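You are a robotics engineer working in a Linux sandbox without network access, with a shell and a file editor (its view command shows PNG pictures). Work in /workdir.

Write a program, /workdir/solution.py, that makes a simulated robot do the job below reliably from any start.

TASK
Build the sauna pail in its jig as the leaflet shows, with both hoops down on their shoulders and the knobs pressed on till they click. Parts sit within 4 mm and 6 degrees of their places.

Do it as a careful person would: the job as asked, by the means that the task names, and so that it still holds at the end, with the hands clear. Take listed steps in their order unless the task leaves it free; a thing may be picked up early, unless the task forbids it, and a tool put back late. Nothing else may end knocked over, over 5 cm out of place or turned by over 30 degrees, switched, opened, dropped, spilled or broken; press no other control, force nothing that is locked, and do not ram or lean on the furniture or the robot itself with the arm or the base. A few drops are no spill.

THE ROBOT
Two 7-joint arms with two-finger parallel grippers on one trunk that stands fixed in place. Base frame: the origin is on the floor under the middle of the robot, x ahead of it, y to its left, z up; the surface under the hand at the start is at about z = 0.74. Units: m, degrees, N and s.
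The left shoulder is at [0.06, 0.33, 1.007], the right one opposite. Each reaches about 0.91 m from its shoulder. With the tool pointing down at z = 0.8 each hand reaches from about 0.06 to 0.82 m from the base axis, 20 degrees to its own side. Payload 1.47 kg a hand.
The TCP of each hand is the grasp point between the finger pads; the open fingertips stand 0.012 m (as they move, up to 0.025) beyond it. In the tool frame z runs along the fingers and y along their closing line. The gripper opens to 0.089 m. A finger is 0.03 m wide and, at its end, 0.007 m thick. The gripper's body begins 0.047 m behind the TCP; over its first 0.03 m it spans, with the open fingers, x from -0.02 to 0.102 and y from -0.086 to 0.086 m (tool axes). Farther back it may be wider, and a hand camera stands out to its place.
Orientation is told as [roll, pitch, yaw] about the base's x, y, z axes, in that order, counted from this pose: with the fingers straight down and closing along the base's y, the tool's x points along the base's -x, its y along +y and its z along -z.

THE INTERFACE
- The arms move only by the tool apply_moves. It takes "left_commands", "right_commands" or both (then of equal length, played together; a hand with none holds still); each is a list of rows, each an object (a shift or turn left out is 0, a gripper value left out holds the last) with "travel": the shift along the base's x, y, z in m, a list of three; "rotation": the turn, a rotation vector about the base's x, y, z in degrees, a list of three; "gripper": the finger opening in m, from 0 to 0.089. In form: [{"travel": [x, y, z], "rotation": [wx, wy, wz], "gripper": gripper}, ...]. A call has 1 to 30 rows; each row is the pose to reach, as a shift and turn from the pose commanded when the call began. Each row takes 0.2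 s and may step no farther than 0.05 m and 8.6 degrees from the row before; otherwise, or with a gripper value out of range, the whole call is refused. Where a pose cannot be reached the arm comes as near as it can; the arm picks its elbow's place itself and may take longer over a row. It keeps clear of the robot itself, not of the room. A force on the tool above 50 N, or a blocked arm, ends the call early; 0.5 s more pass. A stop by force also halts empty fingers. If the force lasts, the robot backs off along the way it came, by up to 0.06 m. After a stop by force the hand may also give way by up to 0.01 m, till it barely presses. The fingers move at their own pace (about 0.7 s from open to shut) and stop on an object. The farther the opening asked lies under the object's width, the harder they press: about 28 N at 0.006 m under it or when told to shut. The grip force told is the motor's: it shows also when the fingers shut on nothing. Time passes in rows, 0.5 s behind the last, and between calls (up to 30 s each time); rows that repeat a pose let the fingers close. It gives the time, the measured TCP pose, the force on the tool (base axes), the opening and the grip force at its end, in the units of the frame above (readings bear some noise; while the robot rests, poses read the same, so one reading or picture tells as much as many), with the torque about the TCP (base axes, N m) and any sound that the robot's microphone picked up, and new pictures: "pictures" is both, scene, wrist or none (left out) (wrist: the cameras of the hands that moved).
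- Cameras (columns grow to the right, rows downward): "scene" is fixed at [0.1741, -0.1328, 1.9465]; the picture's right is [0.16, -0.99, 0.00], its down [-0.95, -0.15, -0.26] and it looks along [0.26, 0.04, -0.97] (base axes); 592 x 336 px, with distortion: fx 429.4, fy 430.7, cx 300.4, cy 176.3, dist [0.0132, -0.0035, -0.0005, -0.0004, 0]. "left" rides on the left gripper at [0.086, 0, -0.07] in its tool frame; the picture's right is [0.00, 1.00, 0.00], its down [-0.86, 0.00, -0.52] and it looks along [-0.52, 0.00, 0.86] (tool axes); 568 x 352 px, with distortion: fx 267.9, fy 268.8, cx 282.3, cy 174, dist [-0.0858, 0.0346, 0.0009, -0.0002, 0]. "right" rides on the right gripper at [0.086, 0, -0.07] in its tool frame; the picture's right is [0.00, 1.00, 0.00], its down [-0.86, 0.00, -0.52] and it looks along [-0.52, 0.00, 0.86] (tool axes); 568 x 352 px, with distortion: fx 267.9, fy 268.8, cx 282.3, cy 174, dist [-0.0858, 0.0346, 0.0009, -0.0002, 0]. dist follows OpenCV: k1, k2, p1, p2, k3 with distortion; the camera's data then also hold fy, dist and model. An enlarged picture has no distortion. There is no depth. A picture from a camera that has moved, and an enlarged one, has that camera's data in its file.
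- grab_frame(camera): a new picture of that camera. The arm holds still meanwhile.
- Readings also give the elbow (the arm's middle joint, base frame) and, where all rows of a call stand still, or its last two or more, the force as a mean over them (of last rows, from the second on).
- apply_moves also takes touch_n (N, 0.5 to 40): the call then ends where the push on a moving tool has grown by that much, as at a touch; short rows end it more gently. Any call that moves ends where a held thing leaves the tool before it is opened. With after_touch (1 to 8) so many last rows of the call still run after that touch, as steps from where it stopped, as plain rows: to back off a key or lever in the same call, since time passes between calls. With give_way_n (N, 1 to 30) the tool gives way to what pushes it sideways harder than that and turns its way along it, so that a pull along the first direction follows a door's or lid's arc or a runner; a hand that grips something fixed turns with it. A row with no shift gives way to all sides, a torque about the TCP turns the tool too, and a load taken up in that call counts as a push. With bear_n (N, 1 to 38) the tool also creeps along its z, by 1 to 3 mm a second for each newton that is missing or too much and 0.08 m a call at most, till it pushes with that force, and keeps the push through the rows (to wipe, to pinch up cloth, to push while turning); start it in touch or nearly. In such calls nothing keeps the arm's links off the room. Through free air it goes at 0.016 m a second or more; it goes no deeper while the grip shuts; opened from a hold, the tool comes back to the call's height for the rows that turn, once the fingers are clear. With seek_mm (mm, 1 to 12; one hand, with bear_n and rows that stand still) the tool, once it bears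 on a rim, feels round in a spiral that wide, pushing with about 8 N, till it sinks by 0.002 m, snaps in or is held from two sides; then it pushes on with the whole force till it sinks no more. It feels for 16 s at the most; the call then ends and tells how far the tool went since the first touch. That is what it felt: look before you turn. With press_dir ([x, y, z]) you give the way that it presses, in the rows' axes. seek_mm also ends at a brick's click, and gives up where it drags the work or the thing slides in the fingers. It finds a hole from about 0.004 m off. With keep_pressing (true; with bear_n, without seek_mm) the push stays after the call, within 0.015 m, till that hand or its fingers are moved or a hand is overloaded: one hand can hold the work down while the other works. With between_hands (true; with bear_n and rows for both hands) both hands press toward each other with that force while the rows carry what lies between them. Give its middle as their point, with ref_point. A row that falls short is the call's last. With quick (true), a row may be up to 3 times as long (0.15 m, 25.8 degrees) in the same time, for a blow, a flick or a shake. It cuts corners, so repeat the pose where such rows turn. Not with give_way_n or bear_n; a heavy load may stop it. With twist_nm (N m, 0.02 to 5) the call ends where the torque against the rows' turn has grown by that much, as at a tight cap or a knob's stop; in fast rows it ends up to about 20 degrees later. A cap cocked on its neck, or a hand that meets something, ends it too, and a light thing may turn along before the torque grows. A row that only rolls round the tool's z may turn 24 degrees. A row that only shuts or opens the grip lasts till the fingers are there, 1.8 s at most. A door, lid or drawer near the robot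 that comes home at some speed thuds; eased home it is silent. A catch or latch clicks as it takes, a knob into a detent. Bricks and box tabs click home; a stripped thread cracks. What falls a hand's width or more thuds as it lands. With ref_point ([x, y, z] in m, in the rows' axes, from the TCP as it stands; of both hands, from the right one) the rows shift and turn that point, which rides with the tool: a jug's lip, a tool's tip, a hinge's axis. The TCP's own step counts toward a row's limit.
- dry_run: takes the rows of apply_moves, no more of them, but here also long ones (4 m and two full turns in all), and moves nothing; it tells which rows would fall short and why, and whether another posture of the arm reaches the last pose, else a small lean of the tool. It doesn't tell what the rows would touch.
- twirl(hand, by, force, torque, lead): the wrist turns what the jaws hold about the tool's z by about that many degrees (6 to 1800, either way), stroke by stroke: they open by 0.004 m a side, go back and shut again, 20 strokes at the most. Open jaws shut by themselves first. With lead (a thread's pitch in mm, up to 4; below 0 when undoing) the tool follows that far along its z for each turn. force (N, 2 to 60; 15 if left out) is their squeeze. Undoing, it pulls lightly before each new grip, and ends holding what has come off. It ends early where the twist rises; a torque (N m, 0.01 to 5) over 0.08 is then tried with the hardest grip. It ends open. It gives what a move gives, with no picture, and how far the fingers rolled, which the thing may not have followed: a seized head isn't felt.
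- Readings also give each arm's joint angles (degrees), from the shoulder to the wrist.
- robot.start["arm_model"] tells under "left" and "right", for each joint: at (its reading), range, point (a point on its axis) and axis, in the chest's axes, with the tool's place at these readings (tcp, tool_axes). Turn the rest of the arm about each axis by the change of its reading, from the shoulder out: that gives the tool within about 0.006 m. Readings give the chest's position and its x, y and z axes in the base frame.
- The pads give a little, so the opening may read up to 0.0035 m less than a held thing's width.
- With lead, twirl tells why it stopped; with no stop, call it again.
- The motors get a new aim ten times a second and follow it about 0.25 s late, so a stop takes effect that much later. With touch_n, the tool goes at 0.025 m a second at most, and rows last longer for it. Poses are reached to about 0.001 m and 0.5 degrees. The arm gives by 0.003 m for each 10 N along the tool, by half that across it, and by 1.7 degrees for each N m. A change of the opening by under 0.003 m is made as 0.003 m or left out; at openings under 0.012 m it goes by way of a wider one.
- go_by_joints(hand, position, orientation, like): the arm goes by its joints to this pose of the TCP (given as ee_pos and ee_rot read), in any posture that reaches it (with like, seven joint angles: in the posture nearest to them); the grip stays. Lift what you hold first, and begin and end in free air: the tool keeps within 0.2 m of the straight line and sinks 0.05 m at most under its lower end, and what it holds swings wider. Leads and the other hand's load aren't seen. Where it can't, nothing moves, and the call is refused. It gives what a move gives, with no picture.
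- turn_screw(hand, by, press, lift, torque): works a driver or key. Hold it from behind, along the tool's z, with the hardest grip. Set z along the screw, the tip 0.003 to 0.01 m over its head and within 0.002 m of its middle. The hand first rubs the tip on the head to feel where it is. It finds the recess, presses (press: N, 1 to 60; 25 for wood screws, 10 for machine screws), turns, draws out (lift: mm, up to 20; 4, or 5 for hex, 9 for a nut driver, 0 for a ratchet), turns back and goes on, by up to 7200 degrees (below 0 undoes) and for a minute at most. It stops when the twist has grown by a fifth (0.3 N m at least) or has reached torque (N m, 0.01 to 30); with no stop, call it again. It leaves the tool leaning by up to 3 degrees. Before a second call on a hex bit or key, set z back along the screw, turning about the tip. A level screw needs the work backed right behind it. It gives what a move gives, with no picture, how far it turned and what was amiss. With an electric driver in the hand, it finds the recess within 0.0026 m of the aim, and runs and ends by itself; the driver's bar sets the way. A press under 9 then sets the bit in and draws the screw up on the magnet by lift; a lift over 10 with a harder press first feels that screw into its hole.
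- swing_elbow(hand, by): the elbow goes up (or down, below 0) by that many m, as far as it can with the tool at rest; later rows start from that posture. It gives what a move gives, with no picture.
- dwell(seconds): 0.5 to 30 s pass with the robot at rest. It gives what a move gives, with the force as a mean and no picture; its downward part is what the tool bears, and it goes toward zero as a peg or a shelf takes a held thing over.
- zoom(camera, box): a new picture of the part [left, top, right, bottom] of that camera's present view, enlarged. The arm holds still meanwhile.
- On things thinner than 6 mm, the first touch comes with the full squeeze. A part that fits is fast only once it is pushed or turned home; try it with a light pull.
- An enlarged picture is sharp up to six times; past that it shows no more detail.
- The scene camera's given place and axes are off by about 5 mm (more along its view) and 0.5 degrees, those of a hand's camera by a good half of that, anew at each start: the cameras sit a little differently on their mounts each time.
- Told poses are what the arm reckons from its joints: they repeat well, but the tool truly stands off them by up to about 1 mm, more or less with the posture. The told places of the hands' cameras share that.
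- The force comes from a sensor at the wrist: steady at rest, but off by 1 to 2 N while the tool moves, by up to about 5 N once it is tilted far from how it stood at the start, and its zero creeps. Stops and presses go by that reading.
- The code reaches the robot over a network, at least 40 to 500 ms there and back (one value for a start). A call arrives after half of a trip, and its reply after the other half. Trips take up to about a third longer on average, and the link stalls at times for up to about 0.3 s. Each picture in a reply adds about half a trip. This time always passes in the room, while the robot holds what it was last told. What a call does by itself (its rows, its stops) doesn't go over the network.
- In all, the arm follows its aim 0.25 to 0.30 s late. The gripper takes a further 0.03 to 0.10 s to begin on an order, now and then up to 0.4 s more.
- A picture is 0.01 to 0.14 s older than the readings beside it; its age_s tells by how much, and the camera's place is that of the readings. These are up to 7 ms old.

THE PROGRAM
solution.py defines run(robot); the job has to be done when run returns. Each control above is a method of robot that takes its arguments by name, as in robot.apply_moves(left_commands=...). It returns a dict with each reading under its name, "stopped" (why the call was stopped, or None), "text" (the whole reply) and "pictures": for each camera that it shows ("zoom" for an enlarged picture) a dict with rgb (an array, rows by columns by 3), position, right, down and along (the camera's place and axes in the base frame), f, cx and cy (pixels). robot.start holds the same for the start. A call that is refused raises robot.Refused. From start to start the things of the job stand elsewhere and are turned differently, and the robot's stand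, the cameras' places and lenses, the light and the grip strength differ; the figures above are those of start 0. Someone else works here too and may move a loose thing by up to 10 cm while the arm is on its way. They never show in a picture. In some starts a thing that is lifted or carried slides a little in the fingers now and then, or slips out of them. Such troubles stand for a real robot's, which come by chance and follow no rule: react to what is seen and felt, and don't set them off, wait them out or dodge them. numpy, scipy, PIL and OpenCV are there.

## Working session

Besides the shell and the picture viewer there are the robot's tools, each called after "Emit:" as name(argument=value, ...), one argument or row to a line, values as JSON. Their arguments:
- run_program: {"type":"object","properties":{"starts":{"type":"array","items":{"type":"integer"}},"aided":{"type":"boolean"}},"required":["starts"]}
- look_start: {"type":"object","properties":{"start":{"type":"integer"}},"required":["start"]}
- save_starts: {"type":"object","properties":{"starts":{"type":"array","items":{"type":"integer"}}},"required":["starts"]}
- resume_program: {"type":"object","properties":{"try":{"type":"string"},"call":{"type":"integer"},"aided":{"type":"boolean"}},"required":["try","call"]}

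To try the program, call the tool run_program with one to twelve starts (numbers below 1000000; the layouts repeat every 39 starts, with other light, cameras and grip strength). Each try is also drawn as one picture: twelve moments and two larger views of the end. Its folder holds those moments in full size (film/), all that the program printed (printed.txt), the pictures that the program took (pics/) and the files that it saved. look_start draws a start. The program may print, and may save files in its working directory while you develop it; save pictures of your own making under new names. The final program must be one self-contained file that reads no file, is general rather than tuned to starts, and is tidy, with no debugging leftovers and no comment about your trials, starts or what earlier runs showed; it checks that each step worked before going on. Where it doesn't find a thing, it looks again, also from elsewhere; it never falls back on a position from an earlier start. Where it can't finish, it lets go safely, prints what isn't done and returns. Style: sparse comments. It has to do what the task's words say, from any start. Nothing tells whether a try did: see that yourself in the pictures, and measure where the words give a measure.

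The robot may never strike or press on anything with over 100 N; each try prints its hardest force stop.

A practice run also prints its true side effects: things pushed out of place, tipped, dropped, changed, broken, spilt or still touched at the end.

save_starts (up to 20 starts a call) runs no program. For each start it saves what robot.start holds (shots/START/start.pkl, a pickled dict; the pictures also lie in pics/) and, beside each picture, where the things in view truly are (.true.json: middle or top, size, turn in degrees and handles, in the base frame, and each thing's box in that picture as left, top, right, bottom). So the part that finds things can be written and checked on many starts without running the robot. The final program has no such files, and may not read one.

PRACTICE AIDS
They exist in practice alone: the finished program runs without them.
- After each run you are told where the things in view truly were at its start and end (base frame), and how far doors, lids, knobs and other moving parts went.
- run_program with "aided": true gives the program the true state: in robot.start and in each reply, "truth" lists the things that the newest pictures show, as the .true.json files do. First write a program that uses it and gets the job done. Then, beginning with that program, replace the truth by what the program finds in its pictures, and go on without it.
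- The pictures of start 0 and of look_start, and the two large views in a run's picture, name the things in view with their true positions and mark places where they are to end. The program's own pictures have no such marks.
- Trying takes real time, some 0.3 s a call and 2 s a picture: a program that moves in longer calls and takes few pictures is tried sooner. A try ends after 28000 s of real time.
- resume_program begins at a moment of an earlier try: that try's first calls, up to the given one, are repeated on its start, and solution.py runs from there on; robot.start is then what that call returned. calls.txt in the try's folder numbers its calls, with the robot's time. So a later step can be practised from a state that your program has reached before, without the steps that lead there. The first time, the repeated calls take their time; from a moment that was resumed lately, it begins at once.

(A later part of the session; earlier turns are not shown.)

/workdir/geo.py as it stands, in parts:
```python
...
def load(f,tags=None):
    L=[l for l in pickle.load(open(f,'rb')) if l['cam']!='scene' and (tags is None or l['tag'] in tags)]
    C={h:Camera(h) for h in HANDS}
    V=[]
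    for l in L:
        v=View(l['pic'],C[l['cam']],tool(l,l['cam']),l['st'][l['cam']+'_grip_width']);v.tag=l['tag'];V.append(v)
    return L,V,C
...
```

Emit:
run_program(
  starts=[82,86,92,54,58,59,60,61],
)

```text
start 82: the program ran to its end; ended at 783 s after 375 calls; force stops 0; side effects: none; picture: runs/022_start82/film.png
truly, at the start (base frame, m): tall brown stave middle [0.445, -0.147, 0.839], turned -137.0 degrees; short pale stave middle [0.56, -0.151, 0.802], turned -83.0 degrees; short pale stave middle [0.643, -0.161, 0.802], turned -67.0 degrees; short pale stave middle [0.465, -0.4, 0.802], turned 179.0 degrees; short pale stave middle [0.478, -0.348, 0.802], turned 68.0 degrees; short pale stave middle [0.393, -0.455, 0.802], turned 83.0 degrees; short pale stave middle [0.453, -0.009, 0.802], turned 124.0 degrees; tall brown stave middle [0.624, 0.2, 0.839], turned -139.0 degrees; short pale stave middle [0.752, -0.003, 0.802], turned 122.0 degrees; short pale stave middle [0.498, 0.386, 0.802], turned 43.0 degrees; short pale stave middle [0.711, -0.098, 0.802], turned 70.0 degrees; short pale stave middle [0.46, 0.164, 0.802], turned 154.0 degrees; short pale stave middle [0.412, 0.321, 0.802], turned -10.0 degrees; short pale stave middle [0.392, -0.089, 0.802], turned -86.0 degrees; wide copper hoop middle [0.69, 0.343, 0.748], turned 168.0 degrees; narrow copper hoop middle [0.709, -0.364, 0.748], turned 166.0 degrees
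truly, at the end (base frame, m): tall brown stave middle [0.445, -0.147, 0.839], turned -137.0 degrees; short pale stave middle [0.56, -0.151, 0.802], turned -83.0 degrees; short pale stave middle [0.643, -0.161, 0.802], turned -67.0 degrees; short pale stave middle [0.465, -0.4, 0.802], turned 179.0 degrees; short pale stave middle [0.478, -0.348, 0.802], turned 68.0 degrees; short pale stave middle [0.393, -0.455, 0.802], turned 83.0 degrees; short pale stave middle [0.453, -0.009, 0.802], turned 124.0 degrees; tall brown stave middle [0.624, 0.2, 0.839], turned -139.0 degrees; short pale stave middle [0.752, -0.003, 0.802], turned 122.0 degrees; short pale stave middle [0.498, 0.386, 0.802], turned 43.0 degrees; short pale stave middle [0.711, -0.098, 0.802], turned 70.0 degrees; short pale stave middle [0.46, 0.164, 0.802], turned 154.0 degrees; short pale stave middle [0.412, 0.321, 0.802], turned -10.0 degrees; wide copper hoop middle [0.69, 0.343, 0.748], turned 168.0 degrees; narrow copper hoop middle [0.709, -0.364, 0.748], turned 166.0 degrees; pail handle bar middle [0.522, 0.274, 0.747], turned -78.0 degrees
[('something has turned up.', 5)]
hort stave, short stave, short stave, short stave, short stave, short stave, short stave, short stave, wide hoop, narrow hoop, handle bar, knob, knob.
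clock 782.5 cpu 122

start 86: the program ran to its end; ended at 1451 s after 874 calls; force stops 0; side effects: none; picture: runs/022_start86/film.png
truly, at the start (base frame, m): tall brown stave middle [0.547, 0.033, 0.839], turned -179.0 degrees; short pale stave middle [0.541, -0.251, 0.802], turned 104.0 degrees; short pale stave middle [0.301, -0.139, 0.802], turned 128.0 degrees; short pale stave middle [0.343, -0.361, 0.802], turned 177.0 degrees; short pale stave middle [0.351, -0.147, 0.802], turned 157.0 degrees; short pale stave middle [0.3, -0.36, 0.802], turned 91.0 degrees; short pale stave middle [0.244, -0.237, 0.802], turned -120.0 degrees; tall brown stave middle [0.587, 0.18, 0.839], turned 86.0 degrees; short pale stave middle [0.589, 0.014, 0.802], turned 25.0 degrees; short pale stave middle [0.256, -0.09, 0.802], turned -111.0 degrees; short pale stave middle [0.275, 0.205, 0.802], turned -158.0 degrees; short pale stave middle [0.554, -0.077, 0.802], turned -158.0 degrees; short pale stave middle [0.3, 0.07, 0.802], turned -132.0 degrees; short pale stave middle [0.281, 0.277, 0.802], turned 135.0 degrees; wide copper hoop middle [0.486, 0.316, 0.748], turned 166.0 degrees; narrow copper hoop middle [0.41, -0.526, 0.748], turned 64.0 degrees
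truly, at the end (base frame, m): tall brown stave middle [0.43, 0.046, 0.849], turned 90.0 degrees; short pale stave middle [0.398, -0.098, 0.812], turned -116.0 degrees; short pale stave middle [0.504, -0.048, 0.812], turned -13.0 degrees; short pale stave middle [0.371, -0.078, 0.812], turned -142.0 degrees; short pale stave middle [0.489, -0.078, 0.812], turned -39.0 degrees; short pale stave middle [0.372, 0.019, 0.812], turned 141.0 degrees; short pale stave middle [0.356, -0.045, 0.812], turned -168.0 degrees; tall brown stave middle [0.43, -0.105, 0.849], turned -91.0 degrees; short pale stave middle [0.398, 0.039, 0.812], turned 115.0 degrees; short pale stave middle [0.463, 0.039, 0.812], turned 64.0 degrees; short pale stave middle [0.463, -0.098, 0.812], turned -65.0 degrees; short pale stave middle [0.504, -0.013, 0.812], turned 12.0 degrees; short pale stave middle [0.489, 0.018, 0.812], turned 38.0 degrees; short pale stave middle [0.357, -0.011, 0.812], turned 167.0 degrees; wide copper hoop middle [0.43, -0.03, 0.788], turned -154.0 degrees; narrow copper hoop middle [0.43, -0.03, 0.854], turned -39.0 degrees
[('the fingers missed a part.', 1)]
The pail is built.
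clock 1450.9 cpu 81

start 92: the program ran to its end; ended at 1438 s after 778 calls; force stops 0; side effects: none; picture: runs/022_start92/film.png
truly, at the start (base frame, m): tall brown stave middle [0.605, -0.276, 0.839], turned -110.0 degrees; short pale stave middle [0.588, -0.167, 0.802], turned -120.0 degrees; short pale stave middle [0.58, 0.072, 0.802], turned -167.0 degrees; short pale stave middle [0.511, -0.267, 0.802], turned 81.0 degrees; short pale stave middle [0.234, -0.107, 0.802], turned 119.0 degrees; short pale stave middle [0.296, -0.139, 0.802], turned 165.0 degrees; tall brown stave middle [0.612, 0.185, 0.839], turned 23.0 degrees; short pale stave middle [0.48, -0.144, 0.802], turned -86.0 degrees; short pale stave middle [0.494, 0.198, 0.802], turned -52.0 degrees; short pale stave middle [0.278, -0.022, 0.802], turned 56.0 degrees; short pale stave middle [0.258, 0.217, 0.802], turned -158.0 degrees; short pale stave middle [0.261, 0.303, 0.802], turned -106.0 degrees; short pale stave middle [0.31, 0.093, 0.802], turned -37.0 degrees; wide copper hoop middle [0.437, 0.339, 0.748], turned 88.0 degrees; narrow copper hoop middle [0.479, -0.447, 0.748], turned 56.0 degrees; pail handle bar middle [0.316, 0.285, 0.747], turned -87.0 degrees
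truly, at the end (base frame, m): tall brown stave middle [0.43, 0.045, 0.85], turned 90.0 degrees; short pale stave middle [0.398, -0.099, 0.812], turned -115.0 degrees; short pale stave middle [0.489, 0.017, 0.812], turned 39.0 degrees; short pale stave middle [0.503, -0.014, 0.812], turned 13.0 degrees; short pale stave middle [0.371, -0.078, 0.812], turned -142.0 degrees; short pale stave middle [0.489, -0.078, 0.812], turned -38.0 degrees; short pale stave middle [0.357, -0.014, 0.812], turned 167.0 degrees; tall brown stave middle [0.43, -0.106, 0.849], turned -90.0 degrees; short pale stave middle [0.372, 0.017, 0.812], turned 142.0 degrees; short pale stave middle [0.463, 0.038, 0.813], turned 64.0 degrees; short pale stave middle [0.503, -0.048, 0.812], turned -13.0 degrees; short pale stave middle [0.357, -0.048, 0.812], turned -167.0 degrees; short pale stave middle [0.398, 0.038, 0.812], turned 116.0 degrees; short pale stave middle [0.463, -0.099, 0.812], turned -64.0 degrees; wide copper hoop middle [0.429, -0.03, 0.788], turned -130.0 degrees; narrow copper hoop middle [0.43, -0.031, 0.854], turned 168.0 degrees
[]
The pail is built.
clock 1438.1 cpu 58

start 54: the program ran to its end; ended at 1371 s after 773 calls; force stops 0; side effects: none; picture: runs/022_start54/film.png
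truly, at the start (base frame, m): tall brown stave middle [0.623, -0.364, 0.839], turned -12.0 degrees; short pale stave middle [0.541, -0.313, 0.802], turned 105.0 degrees; short pale stave middle [0.339, -0.298, 0.802], turned -61.0 degrees; short pale stave middle [0.46, -0.309, 0.802], turned 88.0 degrees; short pale stave middle [0.23, -0.174, 0.802], turned 13.0 degrees; short pale stave middle [0.306, -0.421, 0.802], turned 138.0 degrees; tall brown stave middle [0.355, 0.187, 0.839], turned -13.0 degrees; short pale stave middle [0.564, -0.042, 0.802], turned -113.0 degrees; short pale stave middle [0.383, -0.063, 0.802], turned -102.0 degrees; short pale stave middle [0.32, 0.099, 0.802], turned -15.0 degrees; short pale stave middle [0.585, -0.259, 0.802], turned -57.0 degrees; short pale stave middle [0.276, -0.143, 0.802], turned 152.0 degrees; short pale stave middle [0.574, -0.106, 0.802], turned -176.0 degrees; wide copper hoop middle [0.509, 0.175, 0.748], turned -49.0 degrees; narrow copper hoop middle [0.661, -0.503, 0.748], turned 98.0 degrees; pail handle bar middle [0.285, 0.2, 0.747], turned -70.0 degrees
truly, at the end (base frame, m): tall brown stave middle [0.431, -0.105, 0.849], turned 90.0 degrees; short pale stave middle [0.504, -0.163, 0.812], turned 13.0 degrees; short pale stave middle [0.357, -0.163, 0.812], turned 166.0 degrees; short pale stave middle [0.356, -0.199, 0.812], turned -167.0 degrees; short pale stave middle [0.371, -0.133, 0.812], turned 140.0 degrees; short pale stave middle [0.398, -0.112, 0.812], turned 116.0 degrees; short pale stave middle [0.463, -0.112, 0.812], turned 64.0 degrees; tall brown stave middle [0.43, -0.256, 0.849], turned -90.0 degrees; short pale stave middle [0.489, -0.227, 0.812], turned -39.0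 degrees; short pale stave middle [0.398, -0.249, 0.812], turned -115.0 degrees; short pale stave middle [0.504, -0.197, 0.812], turned -13.0 degrees; short pale stave middle [0.372, -0.229, 0.812], turned -141.0 degrees; short pale stave middle [0.489, -0.133, 0.812], turned 39.0 degrees; short pale stave middle [0.463, -0.248, 0.812], turned -64.0 degrees; wide copper hoop middle [0.43, -0.181, 0.788], turned -157.0 degrees; narrow copper hoop middle [0.43, -0.18, 0.854], turned 154.0 degrees
[]
The pail is built.
clock 1370.8 cpu 56

start 58: the program ran to its end; ended at 1308 s after 785 calls; force stops 0; side effects: none; picture: runs/022_start58/film.png
truly, at the start (base frame, m): tall brown stave middle [0.323, -0.322, 0.839], turned 151.0 degrees; short pale stave middle [0.622, -0.295, 0.802], turned -163.0 degrees; short pale stave middle [0.354, -0.436, 0.802], turned -165.0 degrees; short pale stave middle [0.226, -0.126, 0.802], turned 169.0 degrees; short pale stave middle [0.547, -0.122, 0.802], turned 27.0 degrees; short pale stave middle [0.276, -0.176, 0.802], turned -14.0 degrees; short pale stave middle [0.372, -0.196, 0.802], turned 159.0 degrees; tall brown stave middle [0.257, 0.02, 0.839], turned 109.0 degrees; short pale stave middle [0.448, 0.048, 0.802], turned 84.0 degrees; short pale stave middle [0.399, 0.151, 0.802], turned -23.0 degrees; short pale stave middle [0.55, 0.139, 0.802], turned -74.0 degrees; short pale stave middle [0.275, -0.057, 0.802], turned -36.0 degrees; short pale stave middle [0.292, 0.16, 0.802], turned 175.0 degrees; wide copper hoop middle [0.592, 0.304, 0.748], turned -101.0 degrees; narrow copper hoop middle [0.613, -0.462, 0.748], turned 107.0 degrees; pail handle bar middle [0.39, 0.316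, 0.747], turned -157.0 degrees
truly, at the end (base frame, m): tall brown stave middle [0.429, -0.005, 0.849], turned 89.0 degrees; short pale stave middle [0.489, -0.127, 0.812], turned -39.0 degrees; short pale stave middle [0.503, -0.063, 0.812], turned 13.0 degrees; short pale stave middle [0.398, -0.149, 0.812], turned -115.0 degrees; short pale stave middle [0.504, -0.097, 0.812], turned -13.0 degrees; short pale stave middle [0.463, -0.148, 0.812], turned -64.0 degrees; short pale stave middle [0.371, -0.033, 0.812], turned 142.0 degrees; tall brown stave middle [0.43, -0.155, 0.849], turned -90.0 degrees; short pale stave middle [0.356, -0.096, 0.812], turned -168.0 degrees; short pale stave middle [0.462, -0.012, 0.812], turned 64.0 degrees; short pale stave middle [0.357, -0.063, 0.812], turned 167.0 degrees; short pale stave middle [0.372, -0.128, 0.812], turned -141.0 degrees; short pale stave middle [0.488, -0.032, 0.812], turned 38.0 degrees; short pale stave middle [0.397, -0.011, 0.812], turned 115.0 degrees; wide copper hoop middle [0.429, -0.08, 0.788], turned 25.0 degrees; narrow copper hoop middle [0.43, -0.08, 0.854], turned -8.0 degrees
[]
The pail is built.
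clock 1308.1 cpu 57

start 59: the program ran to its end; ended at 1592 s after 917 calls; force stops 0; side effects: none; picture: runs/022_start59/film.png
truly, at the start (base frame, m): tall brown stave middle [0.459, -0.196, 0.839], turned -11.0 degrees; short pale stave middle [0.521, -0.25, 0.802], turned 81.0 degrees; short pale stave middle [0.556, -0.166, 0.802], turned -139.0 degrees; short pale stave middle [0.621, -0.203, 0.802], turned -151.0 degrees; short pale stave middle [0.608, -0.278, 0.802], turned -164.0 degrees; short pale stave middle [0.359, -0.374, 0.802], turned 150.0 degrees; short pale stave middle [0.264, -0.16, 0.802], turned -166.0 degrees; tall brown stave middle [0.359, 0.023, 0.839], turned -155.0 degrees; short pale stave middle [0.228, 0.029, 0.802], turned -65.0 degrees; short pale stave middle [0.235, 0.295, 0.802], turned 87.0 degrees; short pale stave middle [0.358, -0.187, 0.802], turned 157.0 degrees; short pale stave middle [0.602, 0.154, 0.802], turned -32.0 degrees; short pale stave middle [0.542, 0.16, 0.802], turned -156.0 degrees; short pale stave middle [0.307, 0.0, 0.802], turned -114.0 degrees; wide copper hoop middle [0.56, 0.316, 0.748], turned -174.0 degrees; narrow copper hoop middle [0.505, -0.448, 0.748], turned -173.0 degrees
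truly, at the end (base frame, m): tall brown stave middle [0.429, -0.005, 0.849], turned 90.0 degrees; short pale stave middle [0.504, -0.062, 0.812], turned 13.0 degrees; short pale stave middle [0.398, -0.148, 0.812], turned -115.0 degrees; short pale stave middle [0.504, -0.097, 0.812], turned -12.0 degrees; short pale stave middle [0.489, -0.032, 0.812], turned 39.0 degrees; short pale stave middle [0.372, -0.128, 0.812], turned -141.0 degrees; short pale stave middle [0.462, -0.011, 0.812], turned 65.0 degrees; tall brown stave middle [0.431, -0.155, 0.849], turned -89.0 degrees; short pale stave middle [0.463, -0.148, 0.812], turned -64.0 degrees; short pale stave middle [0.357, -0.097, 0.812], turned -167.0 degrees; short pale stave middle [0.371, -0.033, 0.812], turned 142.0 degrees; short pale stave middle [0.357, -0.063, 0.812], turned 168.0 degrees; short pale stave middle [0.49, -0.127, 0.812], turned -38.0 degrees; short pale stave middle [0.397, -0.012, 0.812], turned 116.0 degrees; wide copper hoop middle [0.43, -0.08, 0.789], turned -131.0 degrees; narrow copper hoop middle [0.43, -0.08, 0.854], turned 169.0 degrees
[('it found no way there; nothing moved.', 1), ('the fingers missed a part.', 1)]
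The pail is built.
clock 1591.6 cpu 87

start 60: the program ran to its end; ended at 1363 s after 815 calls; force stops 0; side effects: none; picture: runs/022_start60/film.png
truly, at the start (base frame, m): tall brown stave middle [0.31, -0.157, 0.839], turned 103.0 degrees; short pale stave middle [0.284, -0.201, 0.802], turned -84.0 degrees; short pale stave middle [0.66, 0.018, 0.802], turned -12.0 degrees; short pale stave middle [0.607, -0.165, 0.802], turned 27.0 degrees; short pale stave middle [0.308, -0.419, 0.802], turned -178.0 degrees; short pale stave middle [0.676, -0.33, 0.802], turned 43.0 degrees; short pale stave middle [0.32, -0.315, 0.802], turned -110.0 degrees; tall brown stave middle [0.286, -0.007, 0.839], turned 39.0 degrees; short pale stave middle [0.666, 0.125, 0.802], turned -149.0 degrees; short pale stave middle [0.285, 0.26, 0.802], turned 141.0 degrees; short pale stave middle [0.391, -0.187, 0.802], turned 96.0 degrees; short pale stave middle [0.296, 0.187, 0.802], turned 83.0 degrees; short pale stave middle [0.262, 0.085, 0.802], turned -36.0 degrees; short pale stave middle [0.349, -0.035, 0.802], turned 164.0 degrees; wide copper hoop middle [0.608, 0.332, 0.748], turned -46.0 degrees; narrow copper hoop middle [0.439, -0.455, 0.748], turned -107.0 degrees
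truly, at the end (base frame, m): tall brown stave middle [0.478, -0.155, 0.85], turned -91.0 degrees; short pale stave middle [0.406, -0.064, 0.812], turned 167.0 degrees; short pale stave middle [0.554, -0.063, 0.812], turned 12.0 degrees; short pale stave middle [0.537, -0.128, 0.812], turned -39.0 degrees; short pale stave middle [0.42, -0.033, 0.812], turned 141.0 degrees; short pale stave middle [0.511, -0.149, 0.813], turned -65.0 degrees; short pale stave middle [0.42, -0.127, 0.812], turned -142.0 degrees; tall brown stave middle [0.479, -0.005, 0.849], turned 90.0 degrees; short pale stave middle [0.553, -0.098, 0.812], turned -14.0 degrees; short pale stave middle [0.406, -0.097, 0.812], turned -167.0 degrees; short pale stave middle [0.538, -0.033, 0.812], turned 38.0 degrees; short pale stave middle [0.446, -0.148, 0.812], turned -116.0 degrees; short pale stave middle [0.446, -0.012, 0.812], turned 116.0 degrees; short pale stave middle [0.512, -0.012, 0.812], turned 64.0 degrees; wide copper hoop middle [0.479, -0.08, 0.789], turned 1.0 degrees; narrow copper hoop middle [0.48, -0.081, 0.854], turned 16.0 degrees
[('stopped in row 6 (left hand): the held thing ', 1)]
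The pail is built.
clock 1362.5 cpu 80

start 61: the program ran to its end; ended at 2471 s after 1342 calls; force stops 0; side effects: stave on the floor; stave on the floor; picture: runs/022_start61/film.png
truly, at the start (base frame, m): tall brown stave middle [0.612, -0.035, 0.839], turned -158.0 degrees; short pale stave middle [0.282, -0.363, 0.802], turned -132.0 degrees; short pale stave middle [0.496, -0.195, 0.802], turned 109.0 degrees; short pale stave middle [0.404, -0.503, 0.802], turned -13.0 degrees; short pale stave middle [0.295, -0.018, 0.802], turned -132.0 degrees; short pale stave middle [0.293, 0.04, 0.802], turned -91.0 degrees; short pale stave middle [0.563, -0.196, 0.802], turned -120.0 degrees; tall brown stave middle [0.668, -0.148, 0.839], turned 164.0 degrees; short pale stave middle [0.304, -0.078, 0.802], turned 4.0 degrees; short pale stave middle [0.415, 0.137, 0.802], turned 89.0 degrees; short pale stave middle [0.278, -0.148, 0.802], turned -153.0 degrees; short pale stave middle [0.294, 0.274, 0.802], turned -93.0 degrees; short pale stave middle [0.375, 0.018, 0.802], turned -146.0 degrees; short pale stave middle [0.326, 0.095, 0.814], turned 0.0 degrees; wide copper hoop middle [0.544, 0.274, 0.748], turned 95.0 degrees; narrow copper hoop middle [0.584, -0.393, 0.748], turned 92.0 degrees
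truly, at the end (base frame, m): tall brown stave middle [0.48, -0.005, 0.849], turned 90.0 degrees; short pale stave middle [0.42, -0.034, 0.813], turned 142.0 degrees; short pale stave middle [0.445, -0.147, 0.813], turned -116.0 degrees; short pale stave middle [0.122, -0.392, 0.009], turned 56.0 degrees; short pale stave middle [0.513, -0.011, 0.812], turned 65.0 degrees; short pale stave middle [0.539, -0.032, 0.812], turned 39.0 degrees; short pale stave middle [0.169, -0.636, 0.009], turned 46.0 degrees; tall brown stave middle [0.48, -0.155, 0.85], turned -90.0 degrees; short pale stave middle [0.513, -0.148, 0.813], turned -64.0 degrees; short pale stave middle [0.554, -0.061, 0.813], turned 13.0 degrees; short pale stave middle [0.539, -0.127, 0.813], turned -38.0 degrees; short pale stave middle [0.448, -0.012, 0.813], turned 116.0 degrees; short pale stave middle [0.439, 0.046, 0.749], turned 180.0 degrees; short pale stave middle [0.553, -0.095, 0.813], turned -13.0 degrees; wide copper hoop middle [0.544, 0.274, 0.748], turned 95.0 degrees; narrow copper hoop middle [0.584, -0.393, 0.748], turned 92.0 degrees
[('stopped in row 9 (right hand): the held thing', 1), ('stopped in row 10 (right hand): the held thin', 1), ('stopped in row 7 (left hand): the held thing ', 1), ('stopped in row 10 (right hand): the held thin', 1), ('stopped in row 8 (right hand): the held thing', 1), ('it found no way there; nothing moved.', 2), ('stopped in row 5 (right hand): the held thing', 1), ('no way was found to bring a short stave to th', 2)]
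Not in place: short stave, short stave, short stave, wide hoop, narrow hoop, handle bar, knob, knob.
clock 2471.3 cpu 364
```

```bash
cd /workdir; grep -v "^  placed\|^  target\|lower False" runs/022_start61/dev.txt | cut -c1-260 | head -90
```

```text
@0 stock stock 0 built; missing [] []
@85  tall stops 0 right [ 0.667 -0.148  0.839] tilt 0 tool 0 0 w 0.009000000000000001 0.0 0.0 to [ 0.479 -0.01   0.75 ]
  pick 0.69 2.99 [0.0004 1.3627]
  grip 0.0097 [-0.11 -0.19  0.2 ] [0.0006 0.3167]
Looking again: stopped in row 9 (right hand): the held thing left the tool; the commanded pose is now the measured one.
@99 stock stock 0 built; missing [] [('tall', [0.695, -0.042, 0.748], 88, 0.59, 3.02)]
@149  tall stops 0 left [ 0.611 -0.034  0.839] tilt 0 tool 0 0 w 0.009000000000000001 0.0 0.0 to [ 0.479 -0.01   0.75 ]
  pick 0.61 3.0 [0.0014 0.6583]
  grip 0.0097 [-0.31 -0.18  0.08] [0.0005 0.2266]
  held 0.62 0 [-0.4 -0.1  1.6] [0.6 0.1 0.5]
  lower True [-1.1 -0.3  2.6]
@178  tall stops 1 left [ 0.695 -0.042  0.748] tilt 88 tool 34 54 w 0.0339 9.2 0.8 to [ 0.612 -0.254  0.75 ]
  pick 0.72 3.04 [0.0008 1.0639]
  grip 0.0335 [-0.47  0.    0.27] [0.0003 0.2614]
  held 0.63 0 [-0.8  0.1  0.2] [ 0.2 -0.4 -0.1]
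  lower True [-0.2  0.8  5.9]
@207  tall stops 0 right [ 0.606 -0.254  0.849] tilt 0 tool 0 0 w 0.009000000000000001 0.0 0.0 to [ 0.479 -0.148  0.75 ]
  pick 0.61 3.03 [0.0016 0.5256]
  grip 0.0097 [0.   0.03 0.27] [0.0004 0.6418]
  held 0.66 0 [-0.8 -0.6  0.5] [0.4 1.  0.6]
  lower True [0.2 0.1 2.9]
@237  short stops 0 right [ 0.294 -0.018  0.802] tilt 0 tool 20 20 w 0.0116 0.1 1.0 to [ 0.509 -0.017  0.75 ]
  pick 0.72 2.73 [0.0009 0.4836]
  grip 0.0111 [-0.05 -0.09  0.11] [0.001  0.1618]
  held 0.46 0 [-0.5  0.2  0.9] [-0.1 -0.5  0.2]
  lower True [0.3 0.5 4. ]
@267  short stops 0 right [ 0.303 -0.078  0.802] tilt 0 tool 20 20 w 0.0116 0.1 1.0 to [ 0.509 -0.141  0.75 ]
  pick 0.76 2.92 [0.0007 0.4971]
  grip 0.0111 [ 0.05 -0.03  0.15] [0.0005 0.2024]
  held 0.63 0 [-0.2 -0.3 -0.6] [-0.2 -0.   0.4]
  lower True [ 0.4 -0.2  4.2]
@295  short stops 0 left [0.292 0.041 0.802] tilt 0 tool 2 2 w 0.0116 0.0 0.0 to [ 0.533 -0.036  0.75 ]
  pick 0.74 2.94 [0.0002 0.8678]
  grip 0.0111 [-0.45  0.19  0.13] [0.001  0.4123]
  held 0.49 6 [-1.5  0.   8.9] [ 0.  -0.1  0.1]
@325  short stops 0 right [ 0.277 -0.148  0.803] tilt 0 tool 2 2 w 0.0116 0.0 0.0 to [ 0.533 -0.122  0.75 ]
  pick 0.74 1.94 [0.0007 0.3209]
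  grip 0.0111 [ 0.06 -0.08  0.49] [0.0002 0.6377]
  held 0.48 0 [-0.5 -0.1 -0.4] [-0.2  0.1  0.4]
  lower True [0.  0.2 3.4]
@355  short stops 0 right [ 0.562 -0.195  0.802] tilt 0 tool 2 2 w 0.0116 0.0 0.0 to [ 0.546 -0.064  0.75 ]
  pick 0.77 2.99 [0.0005 0.5065]
  grip 0.0111 [ 0.21 -0.29  0.23] [0.0006 0.3168]
Looking again: stopped in row 10 (right hand): the held thing left the tool; the commanded pose is now the measured one.
@368 stock stock 6 built; missing [] [('short', [0.656, -0.167, 0.748], 89, 0.54, 2.99)]
@419  short stops 0 left [0.374 0.018 0.802] tilt 0 tool 2 2 w 0.0116 0.0 0.1 to [ 0.546 -0.064  0.75 ]
  pick 0.68 2.65 [0.0012 0.576 ]
  grip 0.0111 [-0.08 -0.08 -0.3 ] [0.0008 0.3461]
Looking again: stopped in row 7 (left hand): the held thing left the tool; the commanded pose is now the measured one.
@433 stock stock 6 built; missing [] [('short', [0.656, -0.167, 0.748], 89, 0.52, 3.01), ('short', [0.438, 0.046, 0.749], 88, 0.57, 2.96)]
@483  short stops 0 left [0.414 0.137 0.803] tilt 0 tool 2 2 w 0.0116 0.0 0.1 to [ 0.546 -0.064  0.75 ]
  pick 0.58 2.6 [0.001  0.2204]
  grip 0.0111 [-0.33 -0.22 -0.37] [0.0013 0.4226]
  held 0.52 0 [-0.7 -0.1  1.1] [ 0.1 -0.3 -0.1]
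  lower True [1.  0.2 3.2]
@514  short stops 0 right [ 0.403 -0.502  0.802] tilt 0 tool 2 2 w 0.0116 0.0 0.0 to [ 0.546 -0.094  0.75 ]
  pick 0.65 2.77 [0.0003 1.5327]
  grip 0.0111 [ 0.27 -0.47  0.61] [0.0004 0.3964]
Looking again: stopped in row 10 (right hand): the held thing left the tool; the commanded pose is now the measured one.
@529 stock missing ['short']
stock 7 built; missing ['short'] [('short', [0.656, -0.167, 0.749], 89, 0.61, 3.0), ('short', [0.437, 0.046, 0.749], 88, 0.58, 3.01)]
@629  short stops 0 left [0.325 0.095 0.814] tilt 0 tool 2 2 w 0.0116 0.0 0.0 to [ 0.546 -0.094  0.75 ]
  pick 0.53 2.77 [0.0012 1.4178]
  grip 0.0111 [-0.05 -0.11 -0.49] [0.0008 0.3929]
  held 0.41 0 [-1.5 -0.1  0.3] [-0.8  0.4  0.3]
  lower True [0.6 0.3 3.3]
@660  short stops 0 left [0.293 0.274 0.802] tilt 0 tool 10 10 w 0.0116 0.0 3.6 to [ 0.449 -0.017  0.75 ]
  pick 0.46 1.4 [0.0006 1.2474]
  grip 0.0111 [-0.36  0.04 -0.38] [0.001  0.2386]
  held 0.63 0 [ 0.2 -0.   0. ] [-0.3  0.6 -0. ]
  lower True [-1.1 -0.5  3.8]
@690  short stops 0 right [ 0.496 -0.194  0.802] tilt 0 tool 32 32 w 0.0116 0.3 1.5 to [ 0.449 -0.141  0.75 ]
  pick 0.68 2.71 [0.0007 0.6316]
  grip 0.0111 [-0.19  0.32  0.56] [0.0005 0.276 ]
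  held 0.72 0 [-0.7 -0.1 -0.6] [-0.1 -0.2 -0.3]
  lower True [-0.4  0.1  4.5]
@720  short stops 0 right [ 0.281 -0.363  0.802] tilt 0 tool 20 20 w 0.0116 0.1 0.1 to [ 0.426 -0.036  0.75 ]
  pick 0.66 1.39 [0.0004 0.3509]
  grip 0.0111 [-0.02 -0.11  0.28] [0.0007 0.1938]
  held 0.52 0 [ 0.  -0.2  0.8] [0.3 0.  0.5]
  lower True [-0.5 -0.2  3.7]
@749  short stops 2 right [ 0.656 -0.167  0.749] tilt 89 tool 2 2 w 0.0356 0.2 0.0 to [ 0.319 -0.081  0.74 ]
  pick 0.72 3.03 [0.001  1.0891]
  grip 0.0356 [-0.42 -0.09  0.46] [0.0005 0.334 ]
Looking again: stopped in row 8 (right hand): the held thing left the tool; the commanded pose is now the measured one.
@766 stock missing ['short']
stock 11 built; missing ['short'] [('short', [0.438, 0.046, 0.749], 88, 0.58, 3.01), ('short', [0.296, -0.058, 0.749], 88, 0.66, 2.97)]
@866  short stops 1 right [ 0.296 -0.058  0.749] tilt 88 tool 34 54 w 0.0356 0.3 0.8 to [ 0.566 -0.254  0.75 ]
  pick 0.8 3.02 [0.0008 0.9196]
  grip 0.0351 [-0.22  0.11  0.55] [0.0002 0.3333]
```

```bash
cd /workdir && cut -c1-250 runs/022_start82/dev.txt | head; for s in 86 59 60; do echo == $s; grep -B4 -A2 "Looking again" runs/022_start$s/dev.txt | cut -c1-220; done; grep -A22 " press" runs/022_start92/dev.txt | cut -c1-120 | head -50
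```

```text
@0 stock missing ['short']
stock 0 built; missing [] []
@134  tall stops 0 left [0.626 0.201 0.839] tilt 0 tool 0 0 w 0.009000000000000001 0.0 0.0 to [0.582 0.038 0.75 ]
Looking again: something has turned up.
@141 stock stock 0 built; missing [] [('bar', [0.524, 0.275, 0.747], 8, 0.44, 2.95)]
@191  tall stops 0 left [0.626 0.199 0.84 ] tilt 0 tool 0 0 w 0.009000000000000001 0.0 0.0 to [0.582 0.038 0.75 ]
Looking again: something has turned up.
@199 stock stock 0 built; missing [] []
@249  tall stops 0 left [ 0.445 -0.146  0.839] tilt 0 tool 0 0 w 0.009000000000000001 0.0 0.0 to [0.582 0.038 0.75 ]
Looking again: something has turned up.
== 86
@499 examine examined [('t', 0.52, 2.91, [0.6, -0.2, -0.5]), ('t', 0.52, 2.78, [0.9, 0.3, -0.8]), ('s', 0.37, 2.1, [1.2, 0.7, -1.4]), ('s', 0.34, 2.0, [1.0, -0.6, -1.4]), ('s', 0.31, 2.16, [1.6, 0.3, -1.2]), ('s', 0.31, 
@509  wide stops 0 left [0.486 0.317 0.748] tilt 0 tool 0 0 w 0.0036000000000000003 0.0 0.0 to [ 0.43  -0.03   0.871]
  pick 0.44 2.39 [0.0035 2.5976]
  grip 0.0 [-0.73 -0.72 -0.42] [0.0003 0.2995]
Looking again: the fingers missed a part.
@524 stock stock 14 built; missing [] []
@574 examine examined [('t', 0.54, 2.97, [0.6, -0.3, -0.7]), ('t', 0.54, 2.84, [0.8, 0.3, -0.8]), ('s', 0.34, 2.11, [1.2, 0.7, -1.5]), ('s', 0.34, 2.05, [1.1, -0.6, -1.8]), ('s', 0.34, 2.18, [1.5, 1.4, -1.4]), ('s', 0.34
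== 59
  placed 0.44 [0.1 0.1 0. ] [-0.2  0.4  0.3]
@325  short stops 0 right [ 0.556 -0.167  0.802] tilt 0 tool 20 20 w 0.0116 0.1 1.0 to [ 0.4   -0.019  0.75 ]
  pick 0.69 2.97 [0.0014 1.4649]
  grip 0.0112 [ 0.38  0.09 -0.06] [0.0007 0.2493]
Looking again: it found no way there; nothing moved.
  lower True [-0.3 -1.1  6.4]
@346 stock stock 8 built; missing [] []
--
@647 examine examined [('t', 0.4, 2.83, [0.9, 1.0, -1.8]), ('t', 0.45, 2.81, [0.4, 0.1, -1.5]), ('s', 0.36, 2.28, [0.8, 1.6, -2.0]), ('s', 0.37, 2.24, [0.5, -0.7, -1.8]), ('s', 0.25, 2.38, [0.6, -0.7, -1.1]), ('s', 0.31,
@657  narrow stops 0 right [ 0.505 -0.448  0.748] tilt 0 tool 0 0 w 0.0036000000000000003 0.0 0.0 to [ 0.43  -0.08   0.871]
  pick 0.49 2.2 [0.0012 1.6495]
  grip 0.018 [ 0.3 -0.3  0.4] [0.0115 0.2821]
Looking again: the fingers missed a part.
@670 stock stock 15 built; missing [] []
@720 examine examined [('t', 0.4, 2.87, [0.7, 1.0, -1.8]), ('t', 0.43, 2.83, [0.5, 0.2, -1.6]), ('s', 0.37, 2.21, [0.8, 1.6, -1.9]), ('s', 0.36, 2.3, [0.4, -0.7, -1.6]), ('s', 0.25, 2.31, [0.5, -0.7, -1.2]), ('s', 0.3, 2
== 60
  placed 0.51 [ 0.2 -0.  -0.4] [ 0.4 -0.1  0.6]
@116  tall stops 0 left [ 0.309 -0.156  0.84 ] tilt 0 tool 0 0 w 0.009000000000000001 0.0 0.0 to [ 0.479 -0.149  0.75 ]
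  pick 0.58 2.19 [0.0011 0.1   ]
  grip 0.0096 [-0.13  0.34 -0.02] [0.0008 0.5386]
Looking again: stopped in row 6 (left hand): the held thing left the tool; the commanded pose is now the measured one.
@130 stock stock 1 built; missing [] []
@180  tall stops 0 left [ 0.308 -0.158  0.84 ] tilt 0 tool 0 0 w 0.009000000000000001 0.0 0.0 to [ 0.479 -0.149  0.75 ]
@707 press   target 0.4 [-0.8 -0.2 -0. ]
    [0.1 0.6 8.4] [ 0.2 -0.7  0.3] 0.0 None
    [-0.   0.6  8.2] [ 0.5 -0.8  3.8] 0.0 None
    [0.4 0.2 8.1] [ 0.2 -0.7  6.3] 0.0 None
    [0.3 0.  7.2] [ 0.4 -0.7  8.1] 0.0 snap
@721  knob stops 0 right [ 0.257 -0.273  0.749] tilt 0 tool 12 12 w 0.022 1.0 0.0 to [ 0.43  -0.1    0.939]
  pick 0.77 2.36 [0.0015 5.7981]
  grip 0.0216 [-0.1  -0.49 -0.18] [0.0004 0.3608]
  held 0.35 0 [0.5 0.2 0. ] [-0.1 -0.2 -0. ]
  target 0.46 [-0.9  0.2 -0. ]
  lower True [-0.3 -0.5  3.3]
  placed 0.36 [ 0.2 -0.4  0.1] [0.3 0.1 0. ]
@748 press   target 0.36 [-0.4 -0.3 -0. ]
    [0.2 0.6 8.3] [ 0.3 -0.5  0. ] 0.0 None
    [-0.1 -0.6  8.1] [ 0.3 -0.1  4.4] 0.0 None
    [0.3 1.3 8.2] [-0.3 -0.7  7.1] 0.0 None
    [0.8 0.2 7.9] [-0.2 -0.5 10.1] 0.0 None
    [0.9 1.  7.8] [-0.2 -0.4 13.9] 0.0 None
    [0.3 0.1 6.9] [ 0.2 -0.2 15.6] 0.0 snap
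@766 examine examined [('t', 0.49, 2.62, [-0.2, -0.2, -0.0]), ('t', 0.48, 2.6, [0.7, 0.3, -1.2]), ('s', 0.33, 2.35, [0.5
The pail is built.
```

```bash
cd /workdir && grep -v "^  placed\|^  target\|lower False" runs/022_start61/dev.txt | cut -c1-260 | tail -n +91; python - <<'E'
import pickle,glob,re
D=pickle.load(open('/workdir/runs/022_start61/marks.pkl','rb'))
for n,k,a,t in D['texts']:
    if 'left the tool' in t:
        h='left' if 'left hand' in t else 'right'
        print(n,h,[l for l in t.splitlines() if l.startswith((h+'_ee_pos',h+'_finger','heard'))])
st=D['marks'][529];print(st['outline'],st['fixtures'][0][1][:3,3])
E
```

```text
Looking again: it found no way there; nothing moved.
  lower True [ 7.4  0.8 -0. ]
@887 stock missing ['short']
stock 11 built; missing ['short'] [('short', [0.296, -0.06, 0.749], 88, 0.66, 2.99), ('short', [0.438, 0.046, 0.749], 88, 0.57, 3.0)]
@986  short stops 1 right [ 0.296 -0.06   0.749] tilt 88 tool 34 54 w 0.0356 0.3 0.8 to [ 0.566 -0.254  0.75 ]
  pick 0.75 2.98 [0.0011 1.4504]
  grip 0.0351 [-0.06 -0.45  0.28] [0.0002 0.3374]
Looking again: it found no way there; nothing moved.
  lower True [6.  0.6 0.1]
@1008 stock missing ['short']
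stock 11 built; missing ['short'] [('short', [0.296, -0.061, 0.749], 88, 0.65, 2.98), ('short', [0.438, 0.046, 0.749], 88, 0.58, 3.01)]
@1107  short stops 1 right [ 0.296 -0.061  0.749] tilt 88 tool 34 54 w 0.0356 0.3 0.8 to [ 0.566 -0.254  0.75 ]
  pick 0.78 3.01 [0.0016 2.6637]
  grip 0.0351 [-0.28  0.05  0.68] [0.0007 0.5544]
Looking again: stopped in row 5 (right hand): the held thing left the tool; the commanded pose is now the measured one.
@1122 stock missing ['short', 'short']
stock 11 built; missing ['short', 'short'] [('short', [0.438, 0.046, 0.749], 88, 0.59, 3.01)]
@1221  @1221  bar stops 1 left [0.367 0.246 0.747] tilt 0 tool 0 0 w 0.022 0.0 0.0 to [0.379 0.421 0.74 ]
  pick 0.9 3.03 [0.0007 0.0248]
  grip 0.0219 [ 0.02  0.13 -0.37] [0.0005 0.2534]
  lower True [-0.3  0.2  5.7]
@1241  Looking again: no way was found to bring a short stave to the jig.
@1241 stock missing ['short', 'short']
stock 11 built; missing ['short', 'short'] [('short', [0.438, 0.046, 0.749], 88, 0.59, 3.01)]
@1340  Looking again: no way was found to bring a short stave to the jig.
Not in place: short stave, short stave, short stave, wide hoop, narrow hoop, handle bar, knob, knob.
99 right ['right_ee_pos: [0.6136, -0.1659, 1.1252]', 'right_finger_force: 21.8', 'heard: thud']
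368 right ['right_ee_pos: [0.564, -0.1909, 1.127]', 'right_finger_force: 21.1', 'heard: thud']
433 left ['left_ee_pos: [0.3786, 0.021, 1.0693]', 'left_finger_force: 21.0', 'heard: thud']
529 right ['right_ee_pos: [0.3987, -0.5009, 1.1264]', 'right_finger_force: 21.7', 'heard: thud']
765 right ['right_ee_pos: [0.3195, -0.01, 0.7966]', 'right_finger_force: 20.8']
1121 right ['right_ee_pos: [0.2897, -0.0391, 0.9248]', 'right_finger_force: 21.6']
(array([-0.21532882, -0.68891818]), array([0.46467117, 0.69508183])) [ 0.47921487 -0.07909684  0.74000002]
```

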